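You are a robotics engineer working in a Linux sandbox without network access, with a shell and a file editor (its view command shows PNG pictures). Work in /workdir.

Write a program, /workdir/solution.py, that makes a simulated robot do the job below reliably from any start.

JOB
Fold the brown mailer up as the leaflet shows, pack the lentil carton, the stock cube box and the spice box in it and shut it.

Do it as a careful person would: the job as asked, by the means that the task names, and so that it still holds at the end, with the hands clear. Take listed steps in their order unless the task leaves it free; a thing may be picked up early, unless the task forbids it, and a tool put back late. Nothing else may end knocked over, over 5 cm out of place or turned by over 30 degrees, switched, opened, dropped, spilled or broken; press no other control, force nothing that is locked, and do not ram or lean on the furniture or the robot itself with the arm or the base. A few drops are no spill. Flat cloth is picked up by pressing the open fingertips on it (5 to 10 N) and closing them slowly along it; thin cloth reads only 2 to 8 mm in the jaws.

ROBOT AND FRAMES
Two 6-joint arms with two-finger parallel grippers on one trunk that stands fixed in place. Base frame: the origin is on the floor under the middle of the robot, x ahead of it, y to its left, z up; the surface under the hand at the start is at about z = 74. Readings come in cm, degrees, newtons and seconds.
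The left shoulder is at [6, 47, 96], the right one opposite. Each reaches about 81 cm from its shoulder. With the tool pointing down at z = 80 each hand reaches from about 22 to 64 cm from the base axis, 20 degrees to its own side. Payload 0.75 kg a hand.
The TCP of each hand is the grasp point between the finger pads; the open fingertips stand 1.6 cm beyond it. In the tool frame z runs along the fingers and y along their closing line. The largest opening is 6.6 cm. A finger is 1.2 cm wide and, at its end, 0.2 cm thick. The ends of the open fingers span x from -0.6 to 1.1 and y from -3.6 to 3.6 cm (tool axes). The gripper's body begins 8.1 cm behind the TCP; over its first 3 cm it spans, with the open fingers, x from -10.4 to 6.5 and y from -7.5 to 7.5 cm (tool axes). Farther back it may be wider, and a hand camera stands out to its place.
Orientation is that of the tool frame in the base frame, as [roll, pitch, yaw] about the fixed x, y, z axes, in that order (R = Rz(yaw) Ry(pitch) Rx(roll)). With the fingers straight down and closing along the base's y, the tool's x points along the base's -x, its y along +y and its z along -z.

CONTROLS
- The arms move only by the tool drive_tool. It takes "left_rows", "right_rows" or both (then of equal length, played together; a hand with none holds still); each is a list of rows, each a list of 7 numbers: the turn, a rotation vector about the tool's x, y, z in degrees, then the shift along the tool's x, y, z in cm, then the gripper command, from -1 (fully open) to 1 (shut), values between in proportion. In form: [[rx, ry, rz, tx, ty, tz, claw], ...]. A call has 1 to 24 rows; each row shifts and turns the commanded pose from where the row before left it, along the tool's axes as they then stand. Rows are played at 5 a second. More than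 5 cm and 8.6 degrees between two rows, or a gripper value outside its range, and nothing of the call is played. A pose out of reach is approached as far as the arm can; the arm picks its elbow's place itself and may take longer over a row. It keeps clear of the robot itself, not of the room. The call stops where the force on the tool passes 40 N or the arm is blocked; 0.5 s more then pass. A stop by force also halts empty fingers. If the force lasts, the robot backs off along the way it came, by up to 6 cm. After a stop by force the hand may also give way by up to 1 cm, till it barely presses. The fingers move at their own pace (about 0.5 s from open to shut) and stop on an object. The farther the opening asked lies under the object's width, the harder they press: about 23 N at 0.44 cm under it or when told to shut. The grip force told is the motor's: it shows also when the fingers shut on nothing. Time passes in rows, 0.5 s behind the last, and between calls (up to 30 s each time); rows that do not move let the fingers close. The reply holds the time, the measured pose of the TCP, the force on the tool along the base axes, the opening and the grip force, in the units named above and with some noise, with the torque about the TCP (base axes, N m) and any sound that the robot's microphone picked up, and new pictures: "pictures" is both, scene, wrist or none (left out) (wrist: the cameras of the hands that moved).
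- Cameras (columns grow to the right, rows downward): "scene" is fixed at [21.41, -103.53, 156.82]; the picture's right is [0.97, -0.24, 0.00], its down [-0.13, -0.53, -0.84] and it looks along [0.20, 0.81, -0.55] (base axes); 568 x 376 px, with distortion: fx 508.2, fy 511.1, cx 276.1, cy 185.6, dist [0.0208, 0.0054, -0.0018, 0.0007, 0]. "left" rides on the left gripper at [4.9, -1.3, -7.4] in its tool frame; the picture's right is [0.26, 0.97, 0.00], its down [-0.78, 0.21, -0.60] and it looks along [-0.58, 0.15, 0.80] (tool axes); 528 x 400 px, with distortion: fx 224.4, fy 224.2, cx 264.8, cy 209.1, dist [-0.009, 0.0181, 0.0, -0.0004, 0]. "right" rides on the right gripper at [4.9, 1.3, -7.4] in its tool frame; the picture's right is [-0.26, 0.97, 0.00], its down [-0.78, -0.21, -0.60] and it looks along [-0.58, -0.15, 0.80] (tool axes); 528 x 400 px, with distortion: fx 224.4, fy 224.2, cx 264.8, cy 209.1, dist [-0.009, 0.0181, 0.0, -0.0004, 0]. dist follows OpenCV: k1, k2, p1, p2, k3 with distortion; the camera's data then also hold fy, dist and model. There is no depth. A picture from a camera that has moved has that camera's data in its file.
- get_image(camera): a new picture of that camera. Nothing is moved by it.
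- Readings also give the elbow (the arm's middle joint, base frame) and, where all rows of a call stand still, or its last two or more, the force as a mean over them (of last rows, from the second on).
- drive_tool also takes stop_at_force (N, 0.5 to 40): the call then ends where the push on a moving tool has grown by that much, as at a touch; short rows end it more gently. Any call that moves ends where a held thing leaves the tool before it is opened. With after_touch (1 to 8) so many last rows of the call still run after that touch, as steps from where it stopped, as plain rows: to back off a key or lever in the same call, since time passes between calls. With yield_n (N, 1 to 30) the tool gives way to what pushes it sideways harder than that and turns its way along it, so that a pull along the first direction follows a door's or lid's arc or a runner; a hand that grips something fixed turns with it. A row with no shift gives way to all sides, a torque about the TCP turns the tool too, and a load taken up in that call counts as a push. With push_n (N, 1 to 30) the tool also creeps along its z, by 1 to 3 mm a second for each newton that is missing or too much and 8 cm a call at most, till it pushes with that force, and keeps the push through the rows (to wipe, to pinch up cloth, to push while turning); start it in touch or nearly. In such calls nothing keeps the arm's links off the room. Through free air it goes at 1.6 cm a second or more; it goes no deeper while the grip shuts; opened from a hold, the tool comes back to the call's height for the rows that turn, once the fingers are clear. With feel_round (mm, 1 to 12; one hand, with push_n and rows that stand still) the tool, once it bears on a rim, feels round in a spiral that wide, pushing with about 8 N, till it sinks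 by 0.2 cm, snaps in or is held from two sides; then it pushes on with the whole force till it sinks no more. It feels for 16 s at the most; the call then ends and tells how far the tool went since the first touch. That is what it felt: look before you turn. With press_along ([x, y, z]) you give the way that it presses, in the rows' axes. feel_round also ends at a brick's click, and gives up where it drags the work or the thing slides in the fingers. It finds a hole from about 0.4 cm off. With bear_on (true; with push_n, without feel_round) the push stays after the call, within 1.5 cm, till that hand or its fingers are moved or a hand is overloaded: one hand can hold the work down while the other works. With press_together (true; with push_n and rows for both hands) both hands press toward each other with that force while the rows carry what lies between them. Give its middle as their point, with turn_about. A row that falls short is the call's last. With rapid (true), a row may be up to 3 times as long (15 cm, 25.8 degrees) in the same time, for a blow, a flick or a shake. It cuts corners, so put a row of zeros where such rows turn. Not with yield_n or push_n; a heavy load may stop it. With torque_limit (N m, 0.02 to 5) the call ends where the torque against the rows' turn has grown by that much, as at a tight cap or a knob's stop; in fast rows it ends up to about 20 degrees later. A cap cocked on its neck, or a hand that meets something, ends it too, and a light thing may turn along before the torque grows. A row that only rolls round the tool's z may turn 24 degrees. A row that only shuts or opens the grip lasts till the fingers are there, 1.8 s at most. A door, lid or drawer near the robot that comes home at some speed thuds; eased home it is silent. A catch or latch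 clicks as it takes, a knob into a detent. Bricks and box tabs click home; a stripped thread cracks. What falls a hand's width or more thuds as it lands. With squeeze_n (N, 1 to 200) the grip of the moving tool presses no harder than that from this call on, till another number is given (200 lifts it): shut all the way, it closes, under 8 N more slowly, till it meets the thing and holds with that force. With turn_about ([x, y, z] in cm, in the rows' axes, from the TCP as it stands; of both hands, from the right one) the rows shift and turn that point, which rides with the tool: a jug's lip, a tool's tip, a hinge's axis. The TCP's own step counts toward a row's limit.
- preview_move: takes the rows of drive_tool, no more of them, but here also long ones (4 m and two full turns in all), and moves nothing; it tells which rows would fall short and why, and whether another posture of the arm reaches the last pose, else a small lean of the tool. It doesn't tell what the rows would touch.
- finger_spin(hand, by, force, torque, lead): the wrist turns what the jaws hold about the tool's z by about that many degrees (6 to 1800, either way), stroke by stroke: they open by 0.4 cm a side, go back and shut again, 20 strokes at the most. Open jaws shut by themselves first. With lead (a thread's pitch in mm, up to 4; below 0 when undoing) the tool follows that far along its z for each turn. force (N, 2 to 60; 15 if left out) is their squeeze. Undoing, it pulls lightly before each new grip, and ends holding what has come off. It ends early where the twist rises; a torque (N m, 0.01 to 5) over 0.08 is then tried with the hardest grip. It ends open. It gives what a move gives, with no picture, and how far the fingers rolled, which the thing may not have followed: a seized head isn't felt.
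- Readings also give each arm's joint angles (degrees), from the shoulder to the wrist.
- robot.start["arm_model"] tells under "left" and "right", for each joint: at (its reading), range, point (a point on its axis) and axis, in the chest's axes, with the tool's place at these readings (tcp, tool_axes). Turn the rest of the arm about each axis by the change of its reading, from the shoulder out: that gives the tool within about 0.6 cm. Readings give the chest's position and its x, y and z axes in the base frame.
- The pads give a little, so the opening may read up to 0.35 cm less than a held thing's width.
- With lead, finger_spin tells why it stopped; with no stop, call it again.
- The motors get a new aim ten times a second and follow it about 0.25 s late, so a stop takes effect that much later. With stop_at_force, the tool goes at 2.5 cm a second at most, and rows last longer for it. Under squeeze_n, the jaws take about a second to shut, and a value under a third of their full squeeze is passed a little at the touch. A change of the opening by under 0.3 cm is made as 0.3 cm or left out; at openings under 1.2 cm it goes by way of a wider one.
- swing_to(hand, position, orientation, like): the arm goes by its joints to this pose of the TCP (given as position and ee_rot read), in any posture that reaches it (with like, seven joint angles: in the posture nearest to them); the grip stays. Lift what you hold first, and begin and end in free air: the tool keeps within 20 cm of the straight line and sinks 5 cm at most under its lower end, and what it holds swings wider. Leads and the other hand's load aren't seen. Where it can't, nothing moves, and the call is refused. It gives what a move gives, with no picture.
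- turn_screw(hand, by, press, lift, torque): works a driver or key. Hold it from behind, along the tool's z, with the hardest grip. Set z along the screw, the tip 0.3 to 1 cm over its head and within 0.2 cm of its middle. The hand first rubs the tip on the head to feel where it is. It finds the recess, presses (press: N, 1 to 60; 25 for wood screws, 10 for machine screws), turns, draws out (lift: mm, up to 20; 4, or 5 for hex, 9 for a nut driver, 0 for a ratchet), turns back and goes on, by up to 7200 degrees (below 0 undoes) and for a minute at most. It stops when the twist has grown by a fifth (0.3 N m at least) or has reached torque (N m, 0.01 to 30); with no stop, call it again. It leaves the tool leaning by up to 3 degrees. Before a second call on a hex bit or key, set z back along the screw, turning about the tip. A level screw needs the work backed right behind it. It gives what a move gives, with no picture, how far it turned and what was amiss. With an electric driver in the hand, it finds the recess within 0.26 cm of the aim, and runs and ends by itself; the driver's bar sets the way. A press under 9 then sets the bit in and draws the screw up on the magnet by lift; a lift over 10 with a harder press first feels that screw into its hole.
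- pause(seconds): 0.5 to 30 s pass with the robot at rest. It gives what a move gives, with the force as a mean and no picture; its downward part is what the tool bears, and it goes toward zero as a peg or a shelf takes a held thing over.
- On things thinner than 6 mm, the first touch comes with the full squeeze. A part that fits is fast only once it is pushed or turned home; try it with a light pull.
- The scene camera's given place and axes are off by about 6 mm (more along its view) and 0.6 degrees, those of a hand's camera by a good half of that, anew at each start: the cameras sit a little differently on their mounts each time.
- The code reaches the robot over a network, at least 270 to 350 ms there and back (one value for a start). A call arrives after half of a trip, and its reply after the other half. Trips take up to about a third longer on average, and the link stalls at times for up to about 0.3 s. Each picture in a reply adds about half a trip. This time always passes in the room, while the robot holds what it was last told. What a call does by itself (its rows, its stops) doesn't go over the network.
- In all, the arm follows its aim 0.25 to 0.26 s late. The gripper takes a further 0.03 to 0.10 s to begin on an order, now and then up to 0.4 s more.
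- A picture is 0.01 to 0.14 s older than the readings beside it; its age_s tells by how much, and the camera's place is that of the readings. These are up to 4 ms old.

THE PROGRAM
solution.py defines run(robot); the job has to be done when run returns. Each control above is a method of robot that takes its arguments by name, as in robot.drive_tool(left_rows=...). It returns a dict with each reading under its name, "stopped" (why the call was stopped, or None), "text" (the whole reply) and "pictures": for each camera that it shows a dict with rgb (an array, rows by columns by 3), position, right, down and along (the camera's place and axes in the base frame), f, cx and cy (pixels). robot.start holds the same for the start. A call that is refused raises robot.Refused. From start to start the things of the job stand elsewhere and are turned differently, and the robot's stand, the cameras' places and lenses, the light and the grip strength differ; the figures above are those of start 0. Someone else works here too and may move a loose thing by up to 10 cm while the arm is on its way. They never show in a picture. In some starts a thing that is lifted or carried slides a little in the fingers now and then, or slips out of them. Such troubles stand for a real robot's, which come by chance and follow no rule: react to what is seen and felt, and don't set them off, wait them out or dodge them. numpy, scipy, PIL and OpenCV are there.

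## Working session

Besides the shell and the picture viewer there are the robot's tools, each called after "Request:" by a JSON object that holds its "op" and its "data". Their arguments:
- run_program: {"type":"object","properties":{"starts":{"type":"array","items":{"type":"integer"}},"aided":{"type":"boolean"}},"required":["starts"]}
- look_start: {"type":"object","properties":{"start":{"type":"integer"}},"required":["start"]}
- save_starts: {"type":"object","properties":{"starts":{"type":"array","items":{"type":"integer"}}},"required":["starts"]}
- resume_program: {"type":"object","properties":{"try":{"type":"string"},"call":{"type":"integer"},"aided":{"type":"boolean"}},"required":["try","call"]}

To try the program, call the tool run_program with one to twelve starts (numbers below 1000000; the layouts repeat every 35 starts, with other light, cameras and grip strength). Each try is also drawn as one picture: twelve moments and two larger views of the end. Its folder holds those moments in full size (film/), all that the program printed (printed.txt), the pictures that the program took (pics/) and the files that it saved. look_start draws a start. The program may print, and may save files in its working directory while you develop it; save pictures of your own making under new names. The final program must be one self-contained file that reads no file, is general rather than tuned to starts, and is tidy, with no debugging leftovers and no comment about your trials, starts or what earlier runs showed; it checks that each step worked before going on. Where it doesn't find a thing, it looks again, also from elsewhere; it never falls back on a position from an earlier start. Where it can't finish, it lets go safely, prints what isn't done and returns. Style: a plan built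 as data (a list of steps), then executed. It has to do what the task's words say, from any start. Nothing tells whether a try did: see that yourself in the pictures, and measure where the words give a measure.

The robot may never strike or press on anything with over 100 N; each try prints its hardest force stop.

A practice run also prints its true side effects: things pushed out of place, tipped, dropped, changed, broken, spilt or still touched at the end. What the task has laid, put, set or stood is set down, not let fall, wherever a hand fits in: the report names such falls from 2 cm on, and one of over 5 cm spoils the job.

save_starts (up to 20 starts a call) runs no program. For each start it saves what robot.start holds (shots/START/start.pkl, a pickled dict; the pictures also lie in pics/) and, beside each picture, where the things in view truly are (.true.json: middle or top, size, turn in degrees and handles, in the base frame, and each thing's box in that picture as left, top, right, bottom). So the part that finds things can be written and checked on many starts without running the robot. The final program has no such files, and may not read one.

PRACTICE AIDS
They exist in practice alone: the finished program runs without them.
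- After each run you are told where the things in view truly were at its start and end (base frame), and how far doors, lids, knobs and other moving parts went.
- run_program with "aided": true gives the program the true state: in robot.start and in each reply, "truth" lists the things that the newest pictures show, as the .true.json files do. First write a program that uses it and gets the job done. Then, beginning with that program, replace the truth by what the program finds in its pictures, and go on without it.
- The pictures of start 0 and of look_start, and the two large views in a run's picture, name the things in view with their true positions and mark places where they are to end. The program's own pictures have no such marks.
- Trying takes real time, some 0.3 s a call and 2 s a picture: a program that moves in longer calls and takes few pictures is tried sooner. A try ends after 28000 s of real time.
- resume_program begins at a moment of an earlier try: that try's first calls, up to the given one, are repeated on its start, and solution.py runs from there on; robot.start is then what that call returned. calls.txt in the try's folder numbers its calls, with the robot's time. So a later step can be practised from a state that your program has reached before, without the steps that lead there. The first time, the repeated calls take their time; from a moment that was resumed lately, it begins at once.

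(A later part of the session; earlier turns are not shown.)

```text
truly, at the start (base frame, cm): brown mailer middle [29.2, -2.8, 74.1], turned -75.0 degrees; lentil carton middle [48.7, 30.6, 74.9], turned -96.0 degrees; brown mailer inside top [29.6, -2.7, 74.3], turned -75.0 degrees; stock cube box middle [54.7, 21.3, 74.9], turned -87.0 degrees; spice box middle [54.9, -13.3, 74.9], turned -57.0 degrees; brown mailer front wall middle [20.7, -5.0, 74.1], turned to 0.0 degrees (shut 90.0, open 0.0); brown mailer right outer wall middle [32.5, -15.2, 74.1], turned to -0.0 degrees (shut 90.0, open 0.0); brown mailer right front ear middle [23.9, -16.7, 74.1], turned to -0.0 degrees (shut 90.0, open 0.0); brown mailer back wall middle [37.8, -0.6, 74.1], turned to -0.0 degrees (shut 90.0, open 0.0); brown mailer left inner wall middle [24.4, 15.7, 74.1], turned to 0.0 degrees (shut 90.0, open 0.0); brown mailer left wall top middle [25.2, 12.6, 74.1], turned to 0.0 degrees (shut 90.0, open 0.0); brown mailer left back ear middle [34.6, 11.1, 74.1], turned to 0.0 degrees (shut 90.0, open 0.0); brown mailer right wall top middle [33.3, -18.3, 74.1], turned to 0.0 degrees (shut 90.0, open 0.0); brown mailer left outer wall middle [26.0, 9.5, 74.1], turned to -0.0 degrees (shut 90.0, open 0.0); brown mailer right back ear middle [40.7, -12.3, 74.1], turned to 0.0 degrees (shut 90.0, open 0.0); brown mailer left front ear middle [17.8, 6.7, 74.1], turned to -0.0 degrees (shut 90.0, open 0.0)
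truly, at the end (base frame, cm): brown mailer right wall top middle [38.8, -8.5, 80.0], turned to 83.2 degrees (shut 90.0, open 0.0); brown mailer left wall top middle [38.6, 10.5, 80.0], turned to 85.6 degrees (shut 90.0, open 0.0); brown mailer right outer wall middle [38.8, -8.8, 77.1], turned to 89.6 degrees (shut 90.0, open 0.0); brown mailer left outer wall middle [38.6, 10.9, 77.1], turned to 89.5 degrees (shut 90.0, open 0.0); brown mailer right inner wall middle [38.8, -8.1, 77.2], turned to 96.1 degrees (shut 90.0, open 0.0); brown mailer left inner wall middle [38.6, 10.2, 77.2], turned to 93.7 degrees (shut 90.0, open 0.0); brown mailer left lid wing middle [38.6, 9.6, 77.6], turned to 93.0 degrees (shut 90.0, open 0.0); brown mailer right lid wing middle [38.8, -7.3, 77.6], turned to 99.3 degrees (shut 90.0, open 0.0); eight-sided hub middle [26.0, -38.5, 77.9], turned -90.0 degrees; brown mailer lid middle [38.7, 1.0, 79.7], turned to 91.0 degrees (shut 90.0, open 0.0); brown mailer front wall middle [32.7, 1.0, 77.0], turned to 89.2 degrees (shut 90.0, open 0.0); brown mailer tuck flap middle [33.0, 1.0, 76.9], turned to 88.5 degrees (shut 90.0, open 0.0); marble foot middle [40.0, -38.5, 76.7], turned -90.0 degrees; brown mailer back wall middle [44.5, 1.1, 77.1], turned to 91.3 degrees (shut 90.0, open 0.0); yoghurt maker cover middle [34.2, 56.0, 79.6], turned -180.0 degrees; square post middle [54.5, -43.0, 75.2], turned -98.0 degrees
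truly, parts that move: brown mailer front wall turns from 90 (shut) to 0 (open) degrees: 0 at the start, 0 to 149.1 on the way, 89.2 at the end; brown mailer right outer wall turns from 90 (shut) to 0 (open) degrees: -0 at the start, -0.2 to 90.5 on the way, 89.6 at the end; brown mailer right front ear turns from 90 (shut) to 0 (open) degrees: -0 at the start, -36.8 to 159.8 on the way, 89.5 at the end; brown mailer back wall turns from 90 (shut) to 0 (open) degrees: -0 at the start, -0.4 to 148.5 on the way, 91.3 at the end; brown mailer left inner wall turns from 90 (shut) to 0 (open) degrees: 0 at the start, 0 to 109.8 on the way, 93.7 at the end; brown mailer left wall top turns from 90 (shut) to 0 (open) degrees: 0 at the start, -0.1 to 98.9 on the way, 85.6 at the end; brown mailer left back ear turns from 90 (shut) to 0 (open) degrees: 0 at the start, -38.3 to 162 on the way, 89.6 at the end; brown mailer right wall top turns from 90 (shut) to 0 (open) degrees: 0 at the start, 0 to 98.8 on the way, 83.2 at the end
The mailer is folded, packed and shut.

start 1021: the program ran to its end; ended at 1292 s after 627 calls; force stops 0; side effects: none; picture: runs/087_start1021/film.png
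truly, at the start (base frame, cm): brown mailer middle [29.8, 1.0, 74.1], turned -74.0 degrees; lentil carton middle [42.2, 23.9, 74.9], turned -113.0 degrees; brown mailer inside top [30.1, 1.1, 74.3], turned -74.0 degrees; stock cube box middle [52.4, 22.4, 74.9], turned -86.0 degrees; spice box middle [58.7, -8.1, 74.9], turned -80.0 degrees; brown mailer left lid wing middle [43.7, 16.2, 74.1], turned to 0.0 degrees (shut 90.0, open 0.0); brown mailer left back ear middle [34.8, 15.0, 74.1], turned to 0.0 degrees (shut 90.0, open 0.0); brown mailer lid middle [46.5, 5.8, 74.1], turned to -0.0 degrees (shut 90.0, open 0.0); brown mailer tuck flap middle [54.5, 8.0, 74.1], turned to -0.0 degrees (shut 90.0, open 0.0); brown mailer left inner wall middle [24.6, 19.5, 74.1], turned to 0.0 degrees (shut 90.0, open 0.0); brown mailer left wall top middle [25.4, 16.4, 74.1], turned to 0.0 degrees (shut 90.0, open 0.0); brown mailer left outer wall middle [26.3, 13.3, 74.1], turned to -0.0 degrees (shut 90.0, open 0.0); brown mailer front wall middle [21.3, -1.3, 74.1], turned to 0.0 degrees (shut 90.0, open 0.0); brown mailer right outer wall middle [33.2, -11.2, 74.1], turned to -0.0 degrees (shut 90.0, open 0.0); brown mailer back wall middle [38.2, 3.4, 74.1], turned to -0.0 degrees (shut 90.0, open 0.0); brown mailer right front ear middle [24.7, -13.0, 74.1], turned to -0.0 degrees (shut 90.0, open 0.0)
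truly, at the end (base frame, cm): brown mailer left wall top middle [38.2, 11.0, 80.0], turned to 86.3 degrees (shut 90.0, open 0.0); brown mailer right wall top middle [38.2, -8.0, 80.0], turned to 82.0 degrees (shut 90.0, open 0.0); brown mailer left outer wall middle [38.2, 11.3, 77.1], turned to 89.5 degrees (shut 90.0, open 0.0); brown mailer right outer wall middle [38.2, -8.4, 77.1], turned to 89.6 degrees (shut 90.0, open 0.0); brown mailer left inner wall middle [38.2, 10.6, 77.1], turned to 93.0 degrees (shut 90.0, open 0.0); brown mailer left lid wing middle [38.2, 10.0, 77.6], turned to 95.0 degrees (shut 90.0, open 0.0); brown mailer right inner wall middle [38.2, -7.6, 77.2], turned to 97.2 degrees (shut 90.0, open 0.0); brown mailer right lid wing middle [38.2, -7.0, 77.6], turned to 95.0 degrees (shut 90.0, open 0.0); eight-sided hub middle [26.0, -38.5, 77.9], turned -90.0 degrees; brown mailer lid middle [38.2, 1.5, 79.7], turned to 91.0 degrees (shut 90.0, open 0.0); brown mailer front wall middle [32.3, 1.5, 77.0], turned to 89.1 degrees (shut 90.0, open 0.0); brown mailer tuck flap middle [32.6, 1.5, 76.9], turned to 88.6 degrees (shut 90.0, open 0.0); marble foot middle [40.0, -38.5, 76.7], turned -90.0 degrees; brown mailer back wall middle [44.0, 1.5, 77.1], turned to 91.3 degrees (shut 90.0, open 0.0); yoghurt maker cover middle [34.2, 56.0, 79.6], turned 180.0 degrees; square post middle [54.5, -43.0, 75.2], turned -98.0 degrees
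truly, parts that move: brown mailer left lid wing turns from 90 (shut) to 0 (open) degrees: 0 at the start, 0 to 164.8 on the way, 95 at the end; brown mailer left back ear turns from 90 (shut) to 0 (open) degrees: 0 at the start, -39.2 to 162.1 on the way, 89.5 at the end; brown mailer lid turns from 90 (shut) to 0 (open) degrees: -0 at the start, -5.6 to 91 on the way, 91 at the end; brown mailer tuck flap turns from 90 (shut) to 0 (open) degrees: -0 at the start, -0.2 to 128.2 on the way, 88.6 at the end; brown mailer left inner wall turns from 90 (shut) to 0 (open) degrees: 0 at the start, 0 to 109.8 on the way, 93 at the end; brown mailer left wall top turns from 90 (shut) to 0 (open) degrees: 0 at the start, -0.1 to 98.8 on the way, 86.3 at the end; brown mailer left outer wall turns from 90 (shut) to 0 (open) degrees: -0 at the start, -0.2 to 90.5 on the way, 89.5 at the end; brown mailer front wall turns from 90 (shut) to 0 (open) degrees: 0 at the start, 0 to 148.7 on the way, 89.1 at the end
The mailer is folded, packed and shut.

start 1022: the program ran to its end; ended at 1365 s after 660 calls; force stops 0; side effects: none; picture: runs/087_start1022/film.png
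truly, at the start (base frame, cm): brown mailer middle [30.6, 7.3, 74.1], turned -109.0 degrees; lentil carton middle [50.3, 27.5, 74.9], turned -106.0 degrees; brown mailer inside top [31.0, 7.2, 74.3], turned -109.0 degrees; stock cube box middle [52.6, 18.9, 74.9], turned -92.0 degrees; spice box middle [63.2, -10.0, 74.9], turned -98.0 degrees; brown mailer right back ear middle [35.0, -6.9, 74.1], turned to 0.0 degrees (shut 90.0, open 0.0); brown mailer right outer wall middle [26.5, -4.7, 74.1], turned to -0.0 degrees (shut 90.0, open 0.0); brown mailer back wall middle [39.0, 4.5, 74.1], turned to -0.0 degrees (shut 90.0, open 0.0); brown mailer left inner wall middle [36.7, 25.5, 74.1], turned to 0.0 degrees (shut 90.0, open 0.0); brown mailer right lid wing middle [43.8, -8.5, 74.1], turned to 0.0 degrees (shut 90.0, open 0.0); brown mailer right wall top middle [25.5, -7.8, 74.1], turned to 0.0 degrees (shut 90.0, open 0.0); brown mailer left wall top middle [35.7, 22.5, 74.1], turned to 0.0 degrees (shut 90.0, open 0.0); brown mailer lid middle [47.1, 1.8, 74.1], turned to -0.0 degrees (shut 90.0, open 0.0); brown mailer right inner wall middle [24.5, -10.8, 74.1], turned to 0.0 degrees (shut 90.0, open 0.0); brown mailer left outer wall middle [34.7, 19.4, 74.1], turned to -0.0 degrees (shut 90.0, open 0.0); brown mailer left back ear middle [42.7, 16.1, 74.1], turned to 0.0 degrees (shut 90.0, open 0.0)
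truly, at the end (base frame, cm): brown mailer right wall top middle [38.8, -7.5, 80.0], turned to 83.8 degrees (shut 90.0, open 0.0); brown mailer left wall top middle [38.9, 11.6, 79.9], turned to 93.2 degrees (shut 90.0, open 0.0); brown mailer left outer wall middle [38.9, 11.9, 77.1], turned to 89.5 degrees (shut 90.0, open 0.0); brown mailer right outer wall middle [38.8, -7.8, 77.1], turned to 89.5 degrees (shut 90.0, open 0.0); brown mailer right inner wall middle [38.8, -7.1, 77.2], turned to 95.4 degrees (shut 90.0, open 0.0); brown mailer left lid wing middle [38.9, 10.6, 77.6], turned to 93.9 degrees (shut 90.0, open 0.0); brown mailer left inner wall middle [38.9, 11.2, 77.1], turned to 86.1 degrees (shut 90.0, open 0.0); brown mailer right lid wing middle [38.8, -6.4, 77.6], turned to 95.6 degrees (shut 90.0, open 0.0); eight-sided hub middle [26.0, -38.5, 77.9], turned -90.0 degrees; brown mailer lid middle [38.9, 2.1, 79.7], turned to 91.0 degrees (shut 90.0, open 0.0); brown mailer front wall middle [32.9, 2.1, 77.0], turned to 89.1 degrees (shut 90.0, open 0.0); brown mailer tuck flap middle [33.2, 2.1, 76.9], turned to 88.6 degrees (shut 90.0, open 0.0); marble foot middle [40.0, -38.5, 76.7], turned -90.0 degrees; brown mailer back wall middle [44.7, 2.0, 77.1], turned to 91.3 degrees (shut 90.0, open 0.0); yoghurt maker cover middle [34.2, 56.0, 79.6], turned 180.0 degrees; square post middle [54.5, -43.0, 75.2], turned -98.0 degrees
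truly, parts that move: brown mailer right back ear turns from 90 (shut) to 0 (open) degrees: 0 at the start, -16.2 to 161 on the way, 89.5 at the end; brown mailer right outer wall turns from 90 (shut) to 0 (open) degrees: -0 at the start, -0.2 to 90.5 on the way, 89.5 at the end; brown mailer back wall turns from 90 (shut) to 0 (open) degrees: -0 at the start, -0 to 149.1 on the way, 91.3 at the end; brown mailer left inner wall turns from 90 (shut) to 0 (open) degrees: 0 at the start, 0 to 109.3 on the way, 86.1 at the end; brown mailer right lid wing turns from 90 (shut) to 0 (open) degrees: 0 at the start, -1.6 to 166.1 on the way, 95.6 at the end; brown mailer right wall top turns from 90 (shut) to 0 (open) degrees: 0 at the start, -0.1 to 98 on the way, 83.8 at the end; brown mailer left wall top turns from 90 (shut) to 0 (open) degrees: 0 at the start, 0 to 98.8 on the way, 93.2 at the end; brown mailer lid turns from 90 (shut) to 0 (open) degrees: -0 at the start, -4.9 to 91 on the way, 91 at the end
The mailer is folded, packed and shut.

start 1041: the program ran to its end; ended at 1299 s after 615 calls; force stops 0; side effects: none; picture: runs/087_start1041/film.png
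truly, at the start (base frame, cm): brown mailer middle [34.6, 3.7, 74.1], turned -94.0 degrees; lentil carton middle [43.5, 27.6, 74.9], turned -111.0 degrees; brown mailer inside top [35.0, 3.7, 74.3], turned -94.0 degrees; stock cube box middle [54.5, 23.3, 74.9], turned -109.0 degrees; spice box middle [40.7, -23.3, 74.9], turned -104.0 degrees; brown mailer right outer wall middle [33.7, -9.0, 74.1], turned to -0.0 degrees (shut 90.0, open 0.0); brown mailer right wall top middle [33.5, -12.3, 74.1], turned to 0.0 degrees (shut 90.0, open 0.0); brown mailer left wall top middle [35.6, 19.7, 74.1], turned to 0.0 degrees (shut 90.0, open 0.0); brown mailer left outer wall middle [35.4, 16.4, 74.1], turned to -0.0 degrees (shut 90.0, open 0.0); brown mailer left inner wall middle [35.8, 22.8, 74.1], turned to 0.0 degrees (shut 90.0, open 0.0); brown mailer right back ear middle [42.4, -8.9, 74.1], turned to 0.0 degrees (shut 90.0, open 0.0); brown mailer right front ear middle [25.1, -7.8, 74.1], turned to -0.0 degrees (shut 90.0, open 0.0); brown mailer right inner wall middle [33.3, -15.4, 74.1], turned to 0.0 degrees (shut 90.0, open 0.0); brown mailer left back ear middle [44.0, 15.2, 74.1], turned to 0.0 degrees (shut 90.0, open 0.0); brown mailer left front ear middle [26.7, 16.3, 74.1], turned to -0.0 degrees (shut 90.0, open 0.0); brown mailer back wall middle [43.4, 3.1, 74.1], turned to -0.0 degrees (shut 90.0, open 0.0)
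truly, at the end (base frame, cm): brown mailer left wall top middle [39.1, 10.7, 80.0], turned to 85.5 degrees (shut 90.0, open 0.0); brown mailer right wall top middle [39.4, -8.3, 80.0], turned to 82.9 degrees (shut 90.0, open 0.0); brown mailer left outer wall middle [39.1, 11.0, 77.1], turned to 89.5 degrees (shut 90.0, open 0.0); brown mailer right outer wall middle [39.4, -8.7, 77.1], turned to 89.6 degrees (shut 90.0, open 0.0); brown mailer left inner wall middle [39.1, 10.3, 77.2], turned to 93.8 degrees (shut 90.0, open 0.0); brown mailer right inner wall middle [39.4, -8.0, 77.2], turned to 96.3 degrees (shut 90.0, open 0.0); brown mailer left lid wing middle [39.1, 9.7, 77.6], turned to 95.2 degrees (shut 90.0, open 0.0); brown mailer right lid wing middle [39.3, -7.2, 77.6], turned to 98.7 degrees (shut 90.0, open 0.0); eight-sided hub middle [26.0, -38.5, 77.9], turned -90.0 degrees; brown mailer lid middle [39.3, 1.2, 79.7], turned to 91.1 degrees (shut 90.0, open 0.0); brown mailer front wall middle [33.3, 1.1, 77.0], turned to 89.2 degrees (shut 90.0, open 0.0); brown mailer tuck flap middle [33.6, 1.1, 76.9], turned to 88.5 degrees (shut 90.0, open 0.0); marble foot middle [40.0, -38.5, 76.7], turned -90.0 degrees; brown mailer back wall middle [45.1, 1.3, 77.1], turned to 91.3 degrees (shut 90.0, open 0.0); yoghurt maker cover middle [34.2, 56.0, 79.6], turned 180.0 degrees; square post middle [54.5, -43.0, 75.2], turned -98.0 degrees
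truly, parts that move: brown mailer right outer wall turns from 90 (shut) to 0 (open) degrees: -0 at the start, -0.2 to 90.5 on the way, 89.6 at the end; brown mailer right wall top turns from 90 (shut) to 0 (open) degrees: 0 at the start, -0.2 to 98.7 on the way, 82.9 at the end; brown mailer left wall top turns from 90 (shut) to 0 (open) degrees: 0 at the start, 0 to 98.7 on the way, 85.5 at the end; brown mailer left outer wall turns from 90 (shut) to 0 (open) degrees: -0 at the start, -0.2 to 90.6 on the way, 89.5 at the end; brown mailer left inner wall turns from 90 (shut) to 0 (open) degrees: 0 at the start, 0 to 109 on the way, 93.8 at the end; brown mailer right back ear turns from 90 (shut) to 0 (open) degrees: 0 at the start, -13.2 to 161.3 on the way, 89.5 at the end; brown mailer right front ear turns from 90 (shut) to 0 (open) degrees: -0 at the start, -37.1 to 161.8 on the way, 89.5 at the end; brown mailer right inner wall turns from 90 (shut) to 0 (open) degrees: 0 at the start, 0 to 109.8 on the way, 96.3 at the end
The mailer is folded, packed and shut.
```

```bash
cd /workdir && ls && ls runs | tail -20 && cat runs/087_start1013/printed.txt | tail -30 && wc -l src/*.py solution.py
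```

```text
T0.npy
T1.npy
build.sh
clicks.py
dry.py
e1.py
e2.py
e3.py
e4.py
ed1.py
ed2.py
ed3.py
ed4.py
ed5.py
ed6.py
ed7.py
ed8.py
exp.py
exp_base.py
fing.py
goodset.pkl
goodset2.pkl
gs.py
last.sh
lay.py
lib0.py
lib_exp.py
lidtr.py
mkexp.py
mkset.py
mkset2.py
mont.py
mv0.py
old
outline.py
outline2.py
ov.py
pics
rgb1.npy
rows36.pkl
runs
s1.py
shots
solution.py
src
start0
sub.py
sum.py
t1.py
t10.py
t11.py
t12.py
t13.py
t14.py
t15.py
t16.py
t17.py
t18.py
t19.py
t2.py
t20.py
t21.py
t22.py
t23.py
t24.py
t25.py
t26.py
t27.py
t28.py
t29.py
t3.py
t30.py
t31.py
t32.py
t33.py
t34.py
t35.py
t36.py
t37.py
t38.py
t39.py
t4.py
t40.py
t41.py
t42.py
t5.py
t6.py
t7.py
t8.py
t9.py
v
view.py
079_start1011
080_start1006
081_start1006
082_start1006
083_start1006
084_start1006
085_start1006
086_start1006
087_start1012
087_start1013
087_start1014
087_start1015
087_start1016
087_start1017
087_start1018
087_start1019
087_start1020
087_start1021
087_start1022
087_start1041
Could not pack the lentil carton: the left hand cannot reach [45.9 39.1 78.8].
Not done: pack the lentil carton; pack the stock cube box; make room between them; pack the spice box; make room for the wings; crease the tuck flap; fold the left wing in; fold the right wing in; set the box straight; shut the lid.
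   140 src/a_geom.py
   101 src/b_model.py
   206 src/c_cam.py
   139 src/d_arm.py
   132 src/dev.py
   263 src/e_cell.py
   122 src/f_find.py
   125 src/g_track.py
   284 src/i_goods.py
   417 src/j_fold.py
   162 src/k_plan.py
  1959 solution.py
  4050 total
```

View /workdir/runs/087_start1013/film.png

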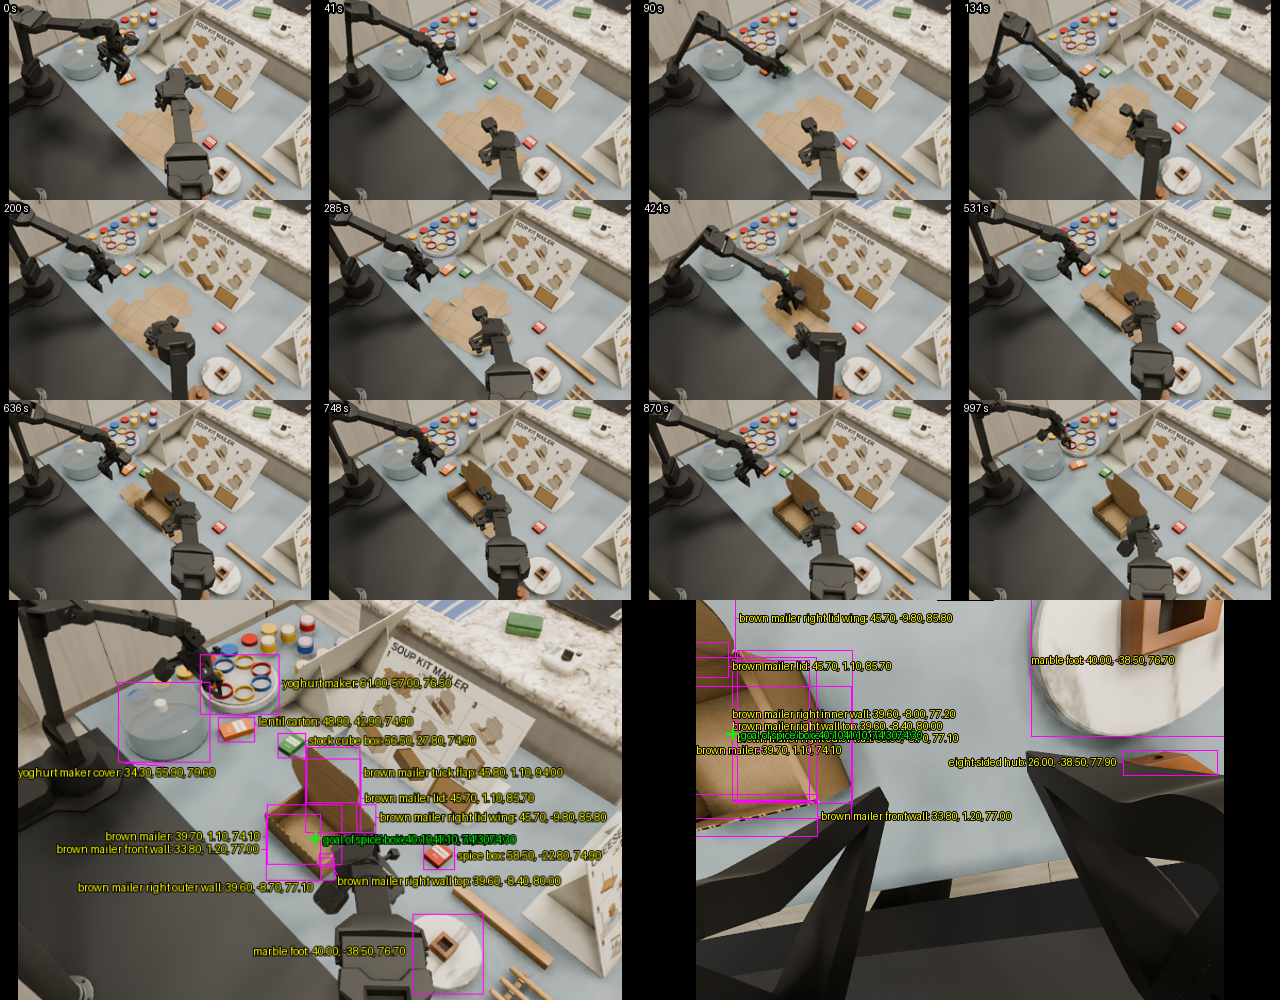

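```bash
cd /workdir && cat src/i_goods.py
```

```text
# ---------------------------------------------------------------- finding the goods

class Good(NamedTuple):
    """A small box: its size and colour, the hand that takes it, where it waits and its y in the mailer."""
    name: str
    length: float
    width: float
    hues: tuple
    saturation: float
    hand: str
    aside: tuple
    slot: float


THICK = 1.8
LENTILS = Good("lentil carton", 9.0, 5.0, (13.5, 24.5), 0.14, "left", (50.5, 36.5, 8), 3.4)
STOCK = Good("stock cube box", 6.5, 4.5, (75, 150), 0.1, "left", (56, 28, 8), -3.65)
SPICE = Good("spice box", 5.5, 4.5, (-15, 13), 0.2, "right", (58.5, -22.5, 0), -0.6)
GOODS = (LENTILS, STOCK, SPICE)


def good_evidence(cell, picture, good):
    """1 where the picture has this good's colour, a little under 0 where it shows something else.

    Orange takes the hue of card in shade, where it is the more vivid, and in glare, where only its place tells.
    """
    low, high = good.hues
    red, green = picture.rgb[..., 0], picture.rgb[..., 1]
    if good is LENTILS:
        mailer = cv2.dilate(mailer_mask(picture, mailer_rims(cell.box, cell.angles)), np.ones((9, 9), np.uint8))
        high += 4 * picture.saturation + 35 * picture.glare * (1 - mailer)
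        high = np.where((red - green > 48) | (red > 135), high, low)
    match = (picture.hue > low) & (picture.hue < high) & (picture.saturation > good.saturation)
    return cv2.GaussianBlur((np.where(match, 1, -0.25) * picture.free).astype(np.float32), (0, 0), 1)


def fit_good(cell, picture, good, guess):
    """The good's place close to this one, and the share of its outline that has its colour."""
    evidence = good_evidence(cell, picture, good)
    corners = [(x * good.length / 2, y * good.width / 2, z) for x in (-1, 1) for y in (-1, 1) for z in (0, THICK)]

    def outline(x):
        return cv2.convexHull(np.round(16 * picture.project(guess.shifted(*x).out(corners))).astype(np.int32))

    def score(x):
        mask = cv2.fillConvexPoly(np.zeros(evidence.shape, np.uint8), outline(x), 1, shift=4)
        return cv2.mean(evidence, mask)[0] * cv2.countNonZero(mask) / area

    area = max(1, cv2.contourArea(outline((0, 0, 0))) / 256)
    fits = [climb(score, (0, 0, yaw), (1, 1, 8), (1, 0.5, 0.25, 0.12, 0.06)) for yaw in (0, -45, 45, 90)]
    x, share = max(fits, key=lambda fit: fit[1] - (0.0007 * abs(fit[0][2]) if good in cell.goods else 0))
    place = guess.shifted(*x)
    return place.shifted(0, 0, -180 * np.round(place.yaw / 180)), share


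def search_good(cell, picture, good):
    """The best match for the good anywhere on the free part of the table."""
    grid, pixels, shown = top_view(picture, TABLE + THICK / 2, 0.5)
    evidence = picture.sample(good_evidence(cell, picture, good), pixels) * shown
    match = cv2.blur(evidence, (9, 9)) - 0.7 * cv2.blur(evidence, (29, 29))
    x, y = grid[..., 0], grid[..., 1]
    match[(x < 20) | (x > 68) | (y > 45) | (y < np.where(x < 48, -27, -40))] = -1
    spot = grid[np.unravel_index(match.argmax(), match.shape)]
    return fit_good(cell, picture, good, on_table(*spot[:2], cell.goods.get(good, Frame()).yaw))


SEARCH_POSES = [((38, -26, 22), (0, 0, 0)), ((28, -33, 22), (0, -15, 0)), ((28, -16, 22), (30, -5, 0))]


def find_good(cell, good):
    """Looks for the good with the scene camera, and then with its hand's camera from several places."""
    hand, fits = cell.hands[good.hand], []
    for pose in (None, *SEARCH_POSES):
        if pose:
            hand.swing(hand.at(*pose, frame=on_table(0, 0, 0)))
        fits.append(search_good(cell, cell.picture(hand.name if pose else "scene"), good))
        if fits[-1][1] > (0.48 if pose else 0.58):
            break
    place, share = max(fits, key=lambda fit: fit[1])
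    if share < 0.3:
        raise Failed(f"the {good.name} is not to be seen")
    cell.goods[good] = place
    return place


# ---------------------------------------------------------------- moving the goods

GRIP = 14  # N
PACKING = (0, 15, 180)  # the posture that keeps the hand clear of the upright lid
OVER_WALLS = 9.0  # a height of the fingertips at which a good clears the walls


def hover(hand, axes, place, back, x=0.0, opening=None):
    """The goal for taking a good that lies there, drawn back along the fingers."""
    return hand.at(vec(x, 0, 0.65) - back * posture(*axes)[:, 2], axes, opening, frame=place)


def take_good(cell, good, axes, low=0.0):
    """Comes down on the good, watching that it stays where it is, and grips it across its width."""
    hand, place = cell.hands[good.hand], cell.goods[good]
    if good not in cell.inside:
        hand.swing(hover(hand, axes, place, 12))
    for back in (7, 2.5):
        hand.go(hover(hand, axes, place, back, opening=WIDEST), settle=0.2)
        seen, share = fit_good(cell, cell.picture(hand.name), good, place)
        if share < 0.3 or np.linalg.norm(seen.p - place.p) > (3 if back > 3 else 1.5):
            raise Failed(f"the {good.name} is no longer where it was")
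        place = cell.goods[good] = seen
    opening = min(WIDEST, good.width + 1.3)
    hand.go(hover(hand, axes, place, 2, opening=opening), settle=0.15)
    hand.go(hover(hand, axes, place.nudged([0, 0, low, 0, 0, 0]), 0)._replace(pace=0.7), settle=0.15)
    hand.go(hand.here(opening=0), squeeze_n=GRIP)
    if abs(hand.arm.width - good.width + 0.1) > 0.45:
        raise Failed(f"the {good.name} is not between the fingers")
    hand.holds = good


def put_good(cell, good, axes, place, low=0.0, opening=1.2):
    """Lowers the good till it rests there, lets go and lifts the fingers clear of it."""
    hand = cell.hands[good.hand]

    def over(height, **more):
        return hand.at((0, 0, 0.65 + low + height), axes, frame=place, **more)
    hand.go(over(2.3, pace=1.5), settle=0.12, carrying=True)
    hand.go(over(0.5, pace=0.6), over(-0.1, pace=0.3), carrying=True)
    hand.go(hand.here(opening=min(WIDEST, good.width + opening)), squeeze_n=200)
    cell.goods[good], hand.holds = place, None
    hand.go(over(2.5, pace=1), over(OVER_WALLS))


def set_aside(cell, good):
    """Moves the good out of the room that the folding takes."""
    hand, aside = cell.hands[good.hand], on_table(*good.aside)
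    place = find_good(cell, good)
    if near(place, aside, 2.0, 15):
        return

    def margin(choice):
        skew, lean = choice
        poses = [hover(hand, (heading, lean, 0), spot, back) for heading, spot in ((skew, place), (0, aside))
                 for back in (0, 7)]
        return min(20 - 0.1 * abs(lean - 14) - 0.7 * abs(skew), *(hand.arm.margin(pose.tip) for pose in poses))
    skew, lean = max(((skew, lean) for skew in (0, 15, -15) for lean in (0, 8, 15, 22, 30, 38, 44)), key=margin)
    if margin((skew, lean)) < 1:
        raise Failed(f"the {good.name} is out of reach")
    take_good(cell, good, (skew, lean, 0))
    hand.go(hand.here(2.8 * Z, pace=1), hand.at((0, 0, 3.4), (0, lean, 0), frame=aside), carrying=True)
    put_good(cell, good, (0, lean, 0), aside)


def is_aside(cell, good):
    make_ready(cell.hands[good.hand])
    return near(find_good(cell, good), on_table(*good.aside), 2.5, 20)


# ---------------------------------------------------------------- packing

GAP = (2.3, -3.5)  # the y to which the inner sides of the first two goods are pushed
OUTSIDE = ((-5, -24, 15), PACKING)


def slot(cell, y):
    return cell.box @ Frame((0.4, y, CARD))


def corners_in_box(cell, good):
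    corners = [(x * good.length / 2, y * good.width / 2, 0) for x in (-1, 1) for y in (-1, 1)]
    return cell.box.into(cell.goods[good].out(corners))


def gap_sides(cell):
    return corners_in_box(cell, LENTILS)[:, 1].min(), corners_in_box(cell, STOCK)[:, 1].max()


def way_in(hand):
    """The way in over the mailer's side, clear of the lid."""
    return [hand.at((-1, y, OVER_WALLS + 0.6), PACKING) for y in (-24, -10)]


def enter(hand):
    if not hand.is_over_box:
        hand.swing(hand.at(*OUTSIDE))
        hand.go(*way_in(hand))


def leave(hand):
    if hand.is_over_box:
        hand.go(*reversed(way_in(hand)), hand.at(*OUTSIDE))


def look_inside(cell, goods):
    """Finds these goods in the mailer from above, and tells whether they are all there."""
    hand = cell.hands["right"]
    leave(hand.other)
    enter(hand)
    for spot in ((-1.5, 0, 11), (-3, -1.5, 12.5)):
        hand.go(hand.at(spot, PACKING, WIDEST))
        picture = cell.picture(hand.name)
        box, _, share = fine_fit([picture], rough_fit([picture], cell.box, cell.angles, {})[0], cell.angles, {}, {})
        if share > 0.3:
            cell.box = box
        fits = {good: max((fit_good(cell, picture, good, slot(cell, y)) for y in (-5, 0, 5)), key=lambda fit: fit[1])
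                for good in goods}
        cell.inside = [good for good, (_, share) in fits.items() if share > 0.3]
        cell.goods.update({good: fits[good][0] for good in cell.inside})
        if len(cell.inside) == len(goods):
            break
    leave(hand)
    return len(cell.inside) == len(goods)


def pack(cell, good):
    """Lays the good on the mailer's floor; the last one goes into the gap between the others."""
    hand, place, low, opening = cell.hands[good.hand], slot(cell, good.slot), 0.0, 0.9
    if good is SPICE:
        place, low, opening = slot(cell, np.mean(gap_sides(cell))), 0.4, 0.45
    if good in cell.inside:
        enter(hand)
        take_good(cell, good, PACKING, low)
        route = [hand.at((-0.6, 0, OVER_WALLS), PACKING, pace=1, frame=cell.goods[good])]
    else:
        lying = find_good(cell, good)
        if min(hand.arm.margin(hover(hand, PACKING, lying, back).tip) for back in (0, 12)) < 1:
            set_aside(cell, good)
        take_good(cell, good, PACKING, low)
        route = [hand.here(2.8 * Z, pace=1), *way_in(hand)]
    hand.go(*route, hand.at((-0.6, 0, OVER_WALLS), PACKING, frame=place), carrying=True)
    put_good(cell, good, PACKING, place, low + 0.3 * (good is SPICE), opening)


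def is_packed(cell, good):
    """Whether the good lies on the floor near its place, clear of where the flap comes down."""
    if not look_inside(cell, GOODS[:GOODS.index(good) + 1]):
        return False
    corners = corners_in_box(cell, good)
    return (abs(corners[:, :2] - (0.4, 0)) < (5.6, 9.2)).all() and abs(corners[:, 1].mean() - good.slot) < 2.2


def make_gap(cell):
    """Pushes the two goods in the mailer toward its sides with the shut fingers."""
    hand, middle = cell.hands["right"], np.mean(gap_sides(cell))
    enter(hand)
    hand.other.go(*press_rim(hand.other, 12, lean=55))
    hand.go(hand.at((0.7, middle, OVER_WALLS), PACKING, 0), hand.at((0.7, middle, 3), PACKING), settle=0.15)
    hand.go(hand.at((0.7, middle, 0.8), PACKING, pace=0.7))
    for good, side, edge in zip(GOODS, (1, -1), GAP):
        def beside(y, **more):
            return hand.at((corners_in_box(cell, good)[:, 0].mean() + 0.35, y, 0.8), (6.5 * side, *PACKING[1:]), **more)
        hand.go(beside(middle, pace=0.7), beside(edge - 0.77 * side, pace=0.25), settle=0.1)
    hand.go(hand.at((0.7, SPICE.slot, 0.8), PACKING, pace=0.7), hand.at((0.7, SPICE.slot, OVER_WALLS), PACKING))
    hand.other.go(*leave_rim(hand.other))


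def has_gap(cell):
    return look_inside(cell, (LENTILS, STOCK)) and np.subtract(*gap_sides(cell)) > SPICE.width + 0.6


def in_way_of_wings(cell):
    """The goods that lie where a wing comes down, each with the y of its outer edge."""
    edges = {good: abs(corners_in_box(cell, good)[:, 1]).max() for good in (LENTILS, STOCK)}
    return {good: edge for good, edge in edges.items() if edge > 7.55}


def close_up(cell):
    """Pushes those goods in from the side wall, with the hand astride it."""
    for good, edge in in_way_of_wings(cell).items():
        hand = cell.hands["left" if good is LENTILS else "right"]
        x, gap = corners_in_box(cell, good)[:, 0].mean() + 0.35, edge / 2 + 4.6

        def astride(y, z, pace=2.5):
            return hand.at((x, -y, z), (6.5, *PACKING[1:]), 5, pace, finger=Y)
        hand.other.go(*press_rim(hand.other, 12))
        hand.swing(hand.at(*OUTSIDE))
        hand.go(astride(7.9, OVER_WALLS), astride(7.9, 4.5), astride(gap, 2.9), settle=0.12)
        hand.go(astride(gap, 0.9, 0.4), astride(7.7, 0.9, 0.15), settle=0.1)
        hand.go(astride(8.1, 2.9, 0.5), astride(8.1, OVER_WALLS))
        hand.other.go(*leave_rim(hand.other))
        leave(hand)


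def has_room_for_wings(cell):
    return look_inside(cell, GOODS) and not in_way_of_wings(cell)
```

```bash
cd /workdir && ls runs/087_start1013 runs/087_start1013/film runs/087_start1013/pics | head -60; head -40 runs/087_start1013/calls.txt | cut -c1-220; tail -20 runs/087_start1013/calls.txt | cut -c1-220
```

```text
runs/087_start1013:
calls.txt
film
film.png
pics
printed.txt
solution.py

runs/087_start1013/film:
00_0s.png
01_41s.png
02_90s.png
03_134s.png
04_200s.png
05_285s.png
06_424s.png
07_531s.png
08_636s.png
09_748s.png
10_870s.png
11_997s.png

runs/087_start1013/pics:
000_left.json
000_left.png
000_right.json
000_right.png
000_scene.json
000_scene.png
001_left.json
001_left.png
002_right.json
002_right.png
003_scene.json
003_scene.png
004_left.json
004_left.png
005_right.json
005_right.png
010_left.json
010_left.png
011_right.json
011_right.png
013_left.json
013_left.png
014_right.json
014_right.png
017_left.json
017_left.png
018_right.json
018_right.png
020_left.json
020_left.png
021_right.json
021_right.png
024_left.json
024_left.png
025_right.json
025_right.png
030_scene.json
1 0.2 s get_image
2 0.8 s get_image
3 1.3 s get_image
4 1.8 s get_image
5 2.3 s get_image
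6 4.2 s swing_to
7 5.4 s swing_to
8 7.8 s drive_tool
9 8.2 s get_image
10 8.7 s get_image
11 11.2 s drive_tool
12 11.5 s get_image
13 12.0 s get_image
14 15.8 s drive_tool
15 16.1 s get_image
16 16.6 s get_image
17 19.2 s drive_tool
18 19.5 s get_image
19 20.1 s get_image
20 25.0 s drive_tool
21 25.3 s get_image
22 25.9 s get_image
23 28.3 s drive_tool
24 30.5 s swing_to
25 32.8 s swing_to
26 33.1 s get_image
27 33.6 s get_image
28 34.1 s get_image
29 34.9 s get_image
30 36.9 s swing_to
31 37.2 s get_image
32 39.4 s swing_to
33 40.9 s drive_tool
34 41.2 s get_image
35 42.7 s drive_tool
36 43.8 s drive_tool
37 44.8 s drive_tool
38 45.1 s get_image
39 46.9 s drive_tool
40 47.9 s drive_tool
491 968.6 s get_image
492 969.9 s drive_tool
493 971.3 s drive_tool
494 972.4 s drive_tool
495 973.5 s drive_tool
496 974.5 s drive_tool
497 975.5 s drive_tool
498 976.6 s drive_tool
499 978.3 s drive_tool
500 979.4 s drive_tool
501 980.6 s drive_tool
502 982.3 s drive_tool
503 983.7 s drive_tool
504 984.8 s swing_to
505 987.8 s drive_tool
506 989.6 s drive_tool
507 990.0 s get_image
508 991.8 s drive_tool
509 992.1 s get_image
510 996.4 s drive_tool
```

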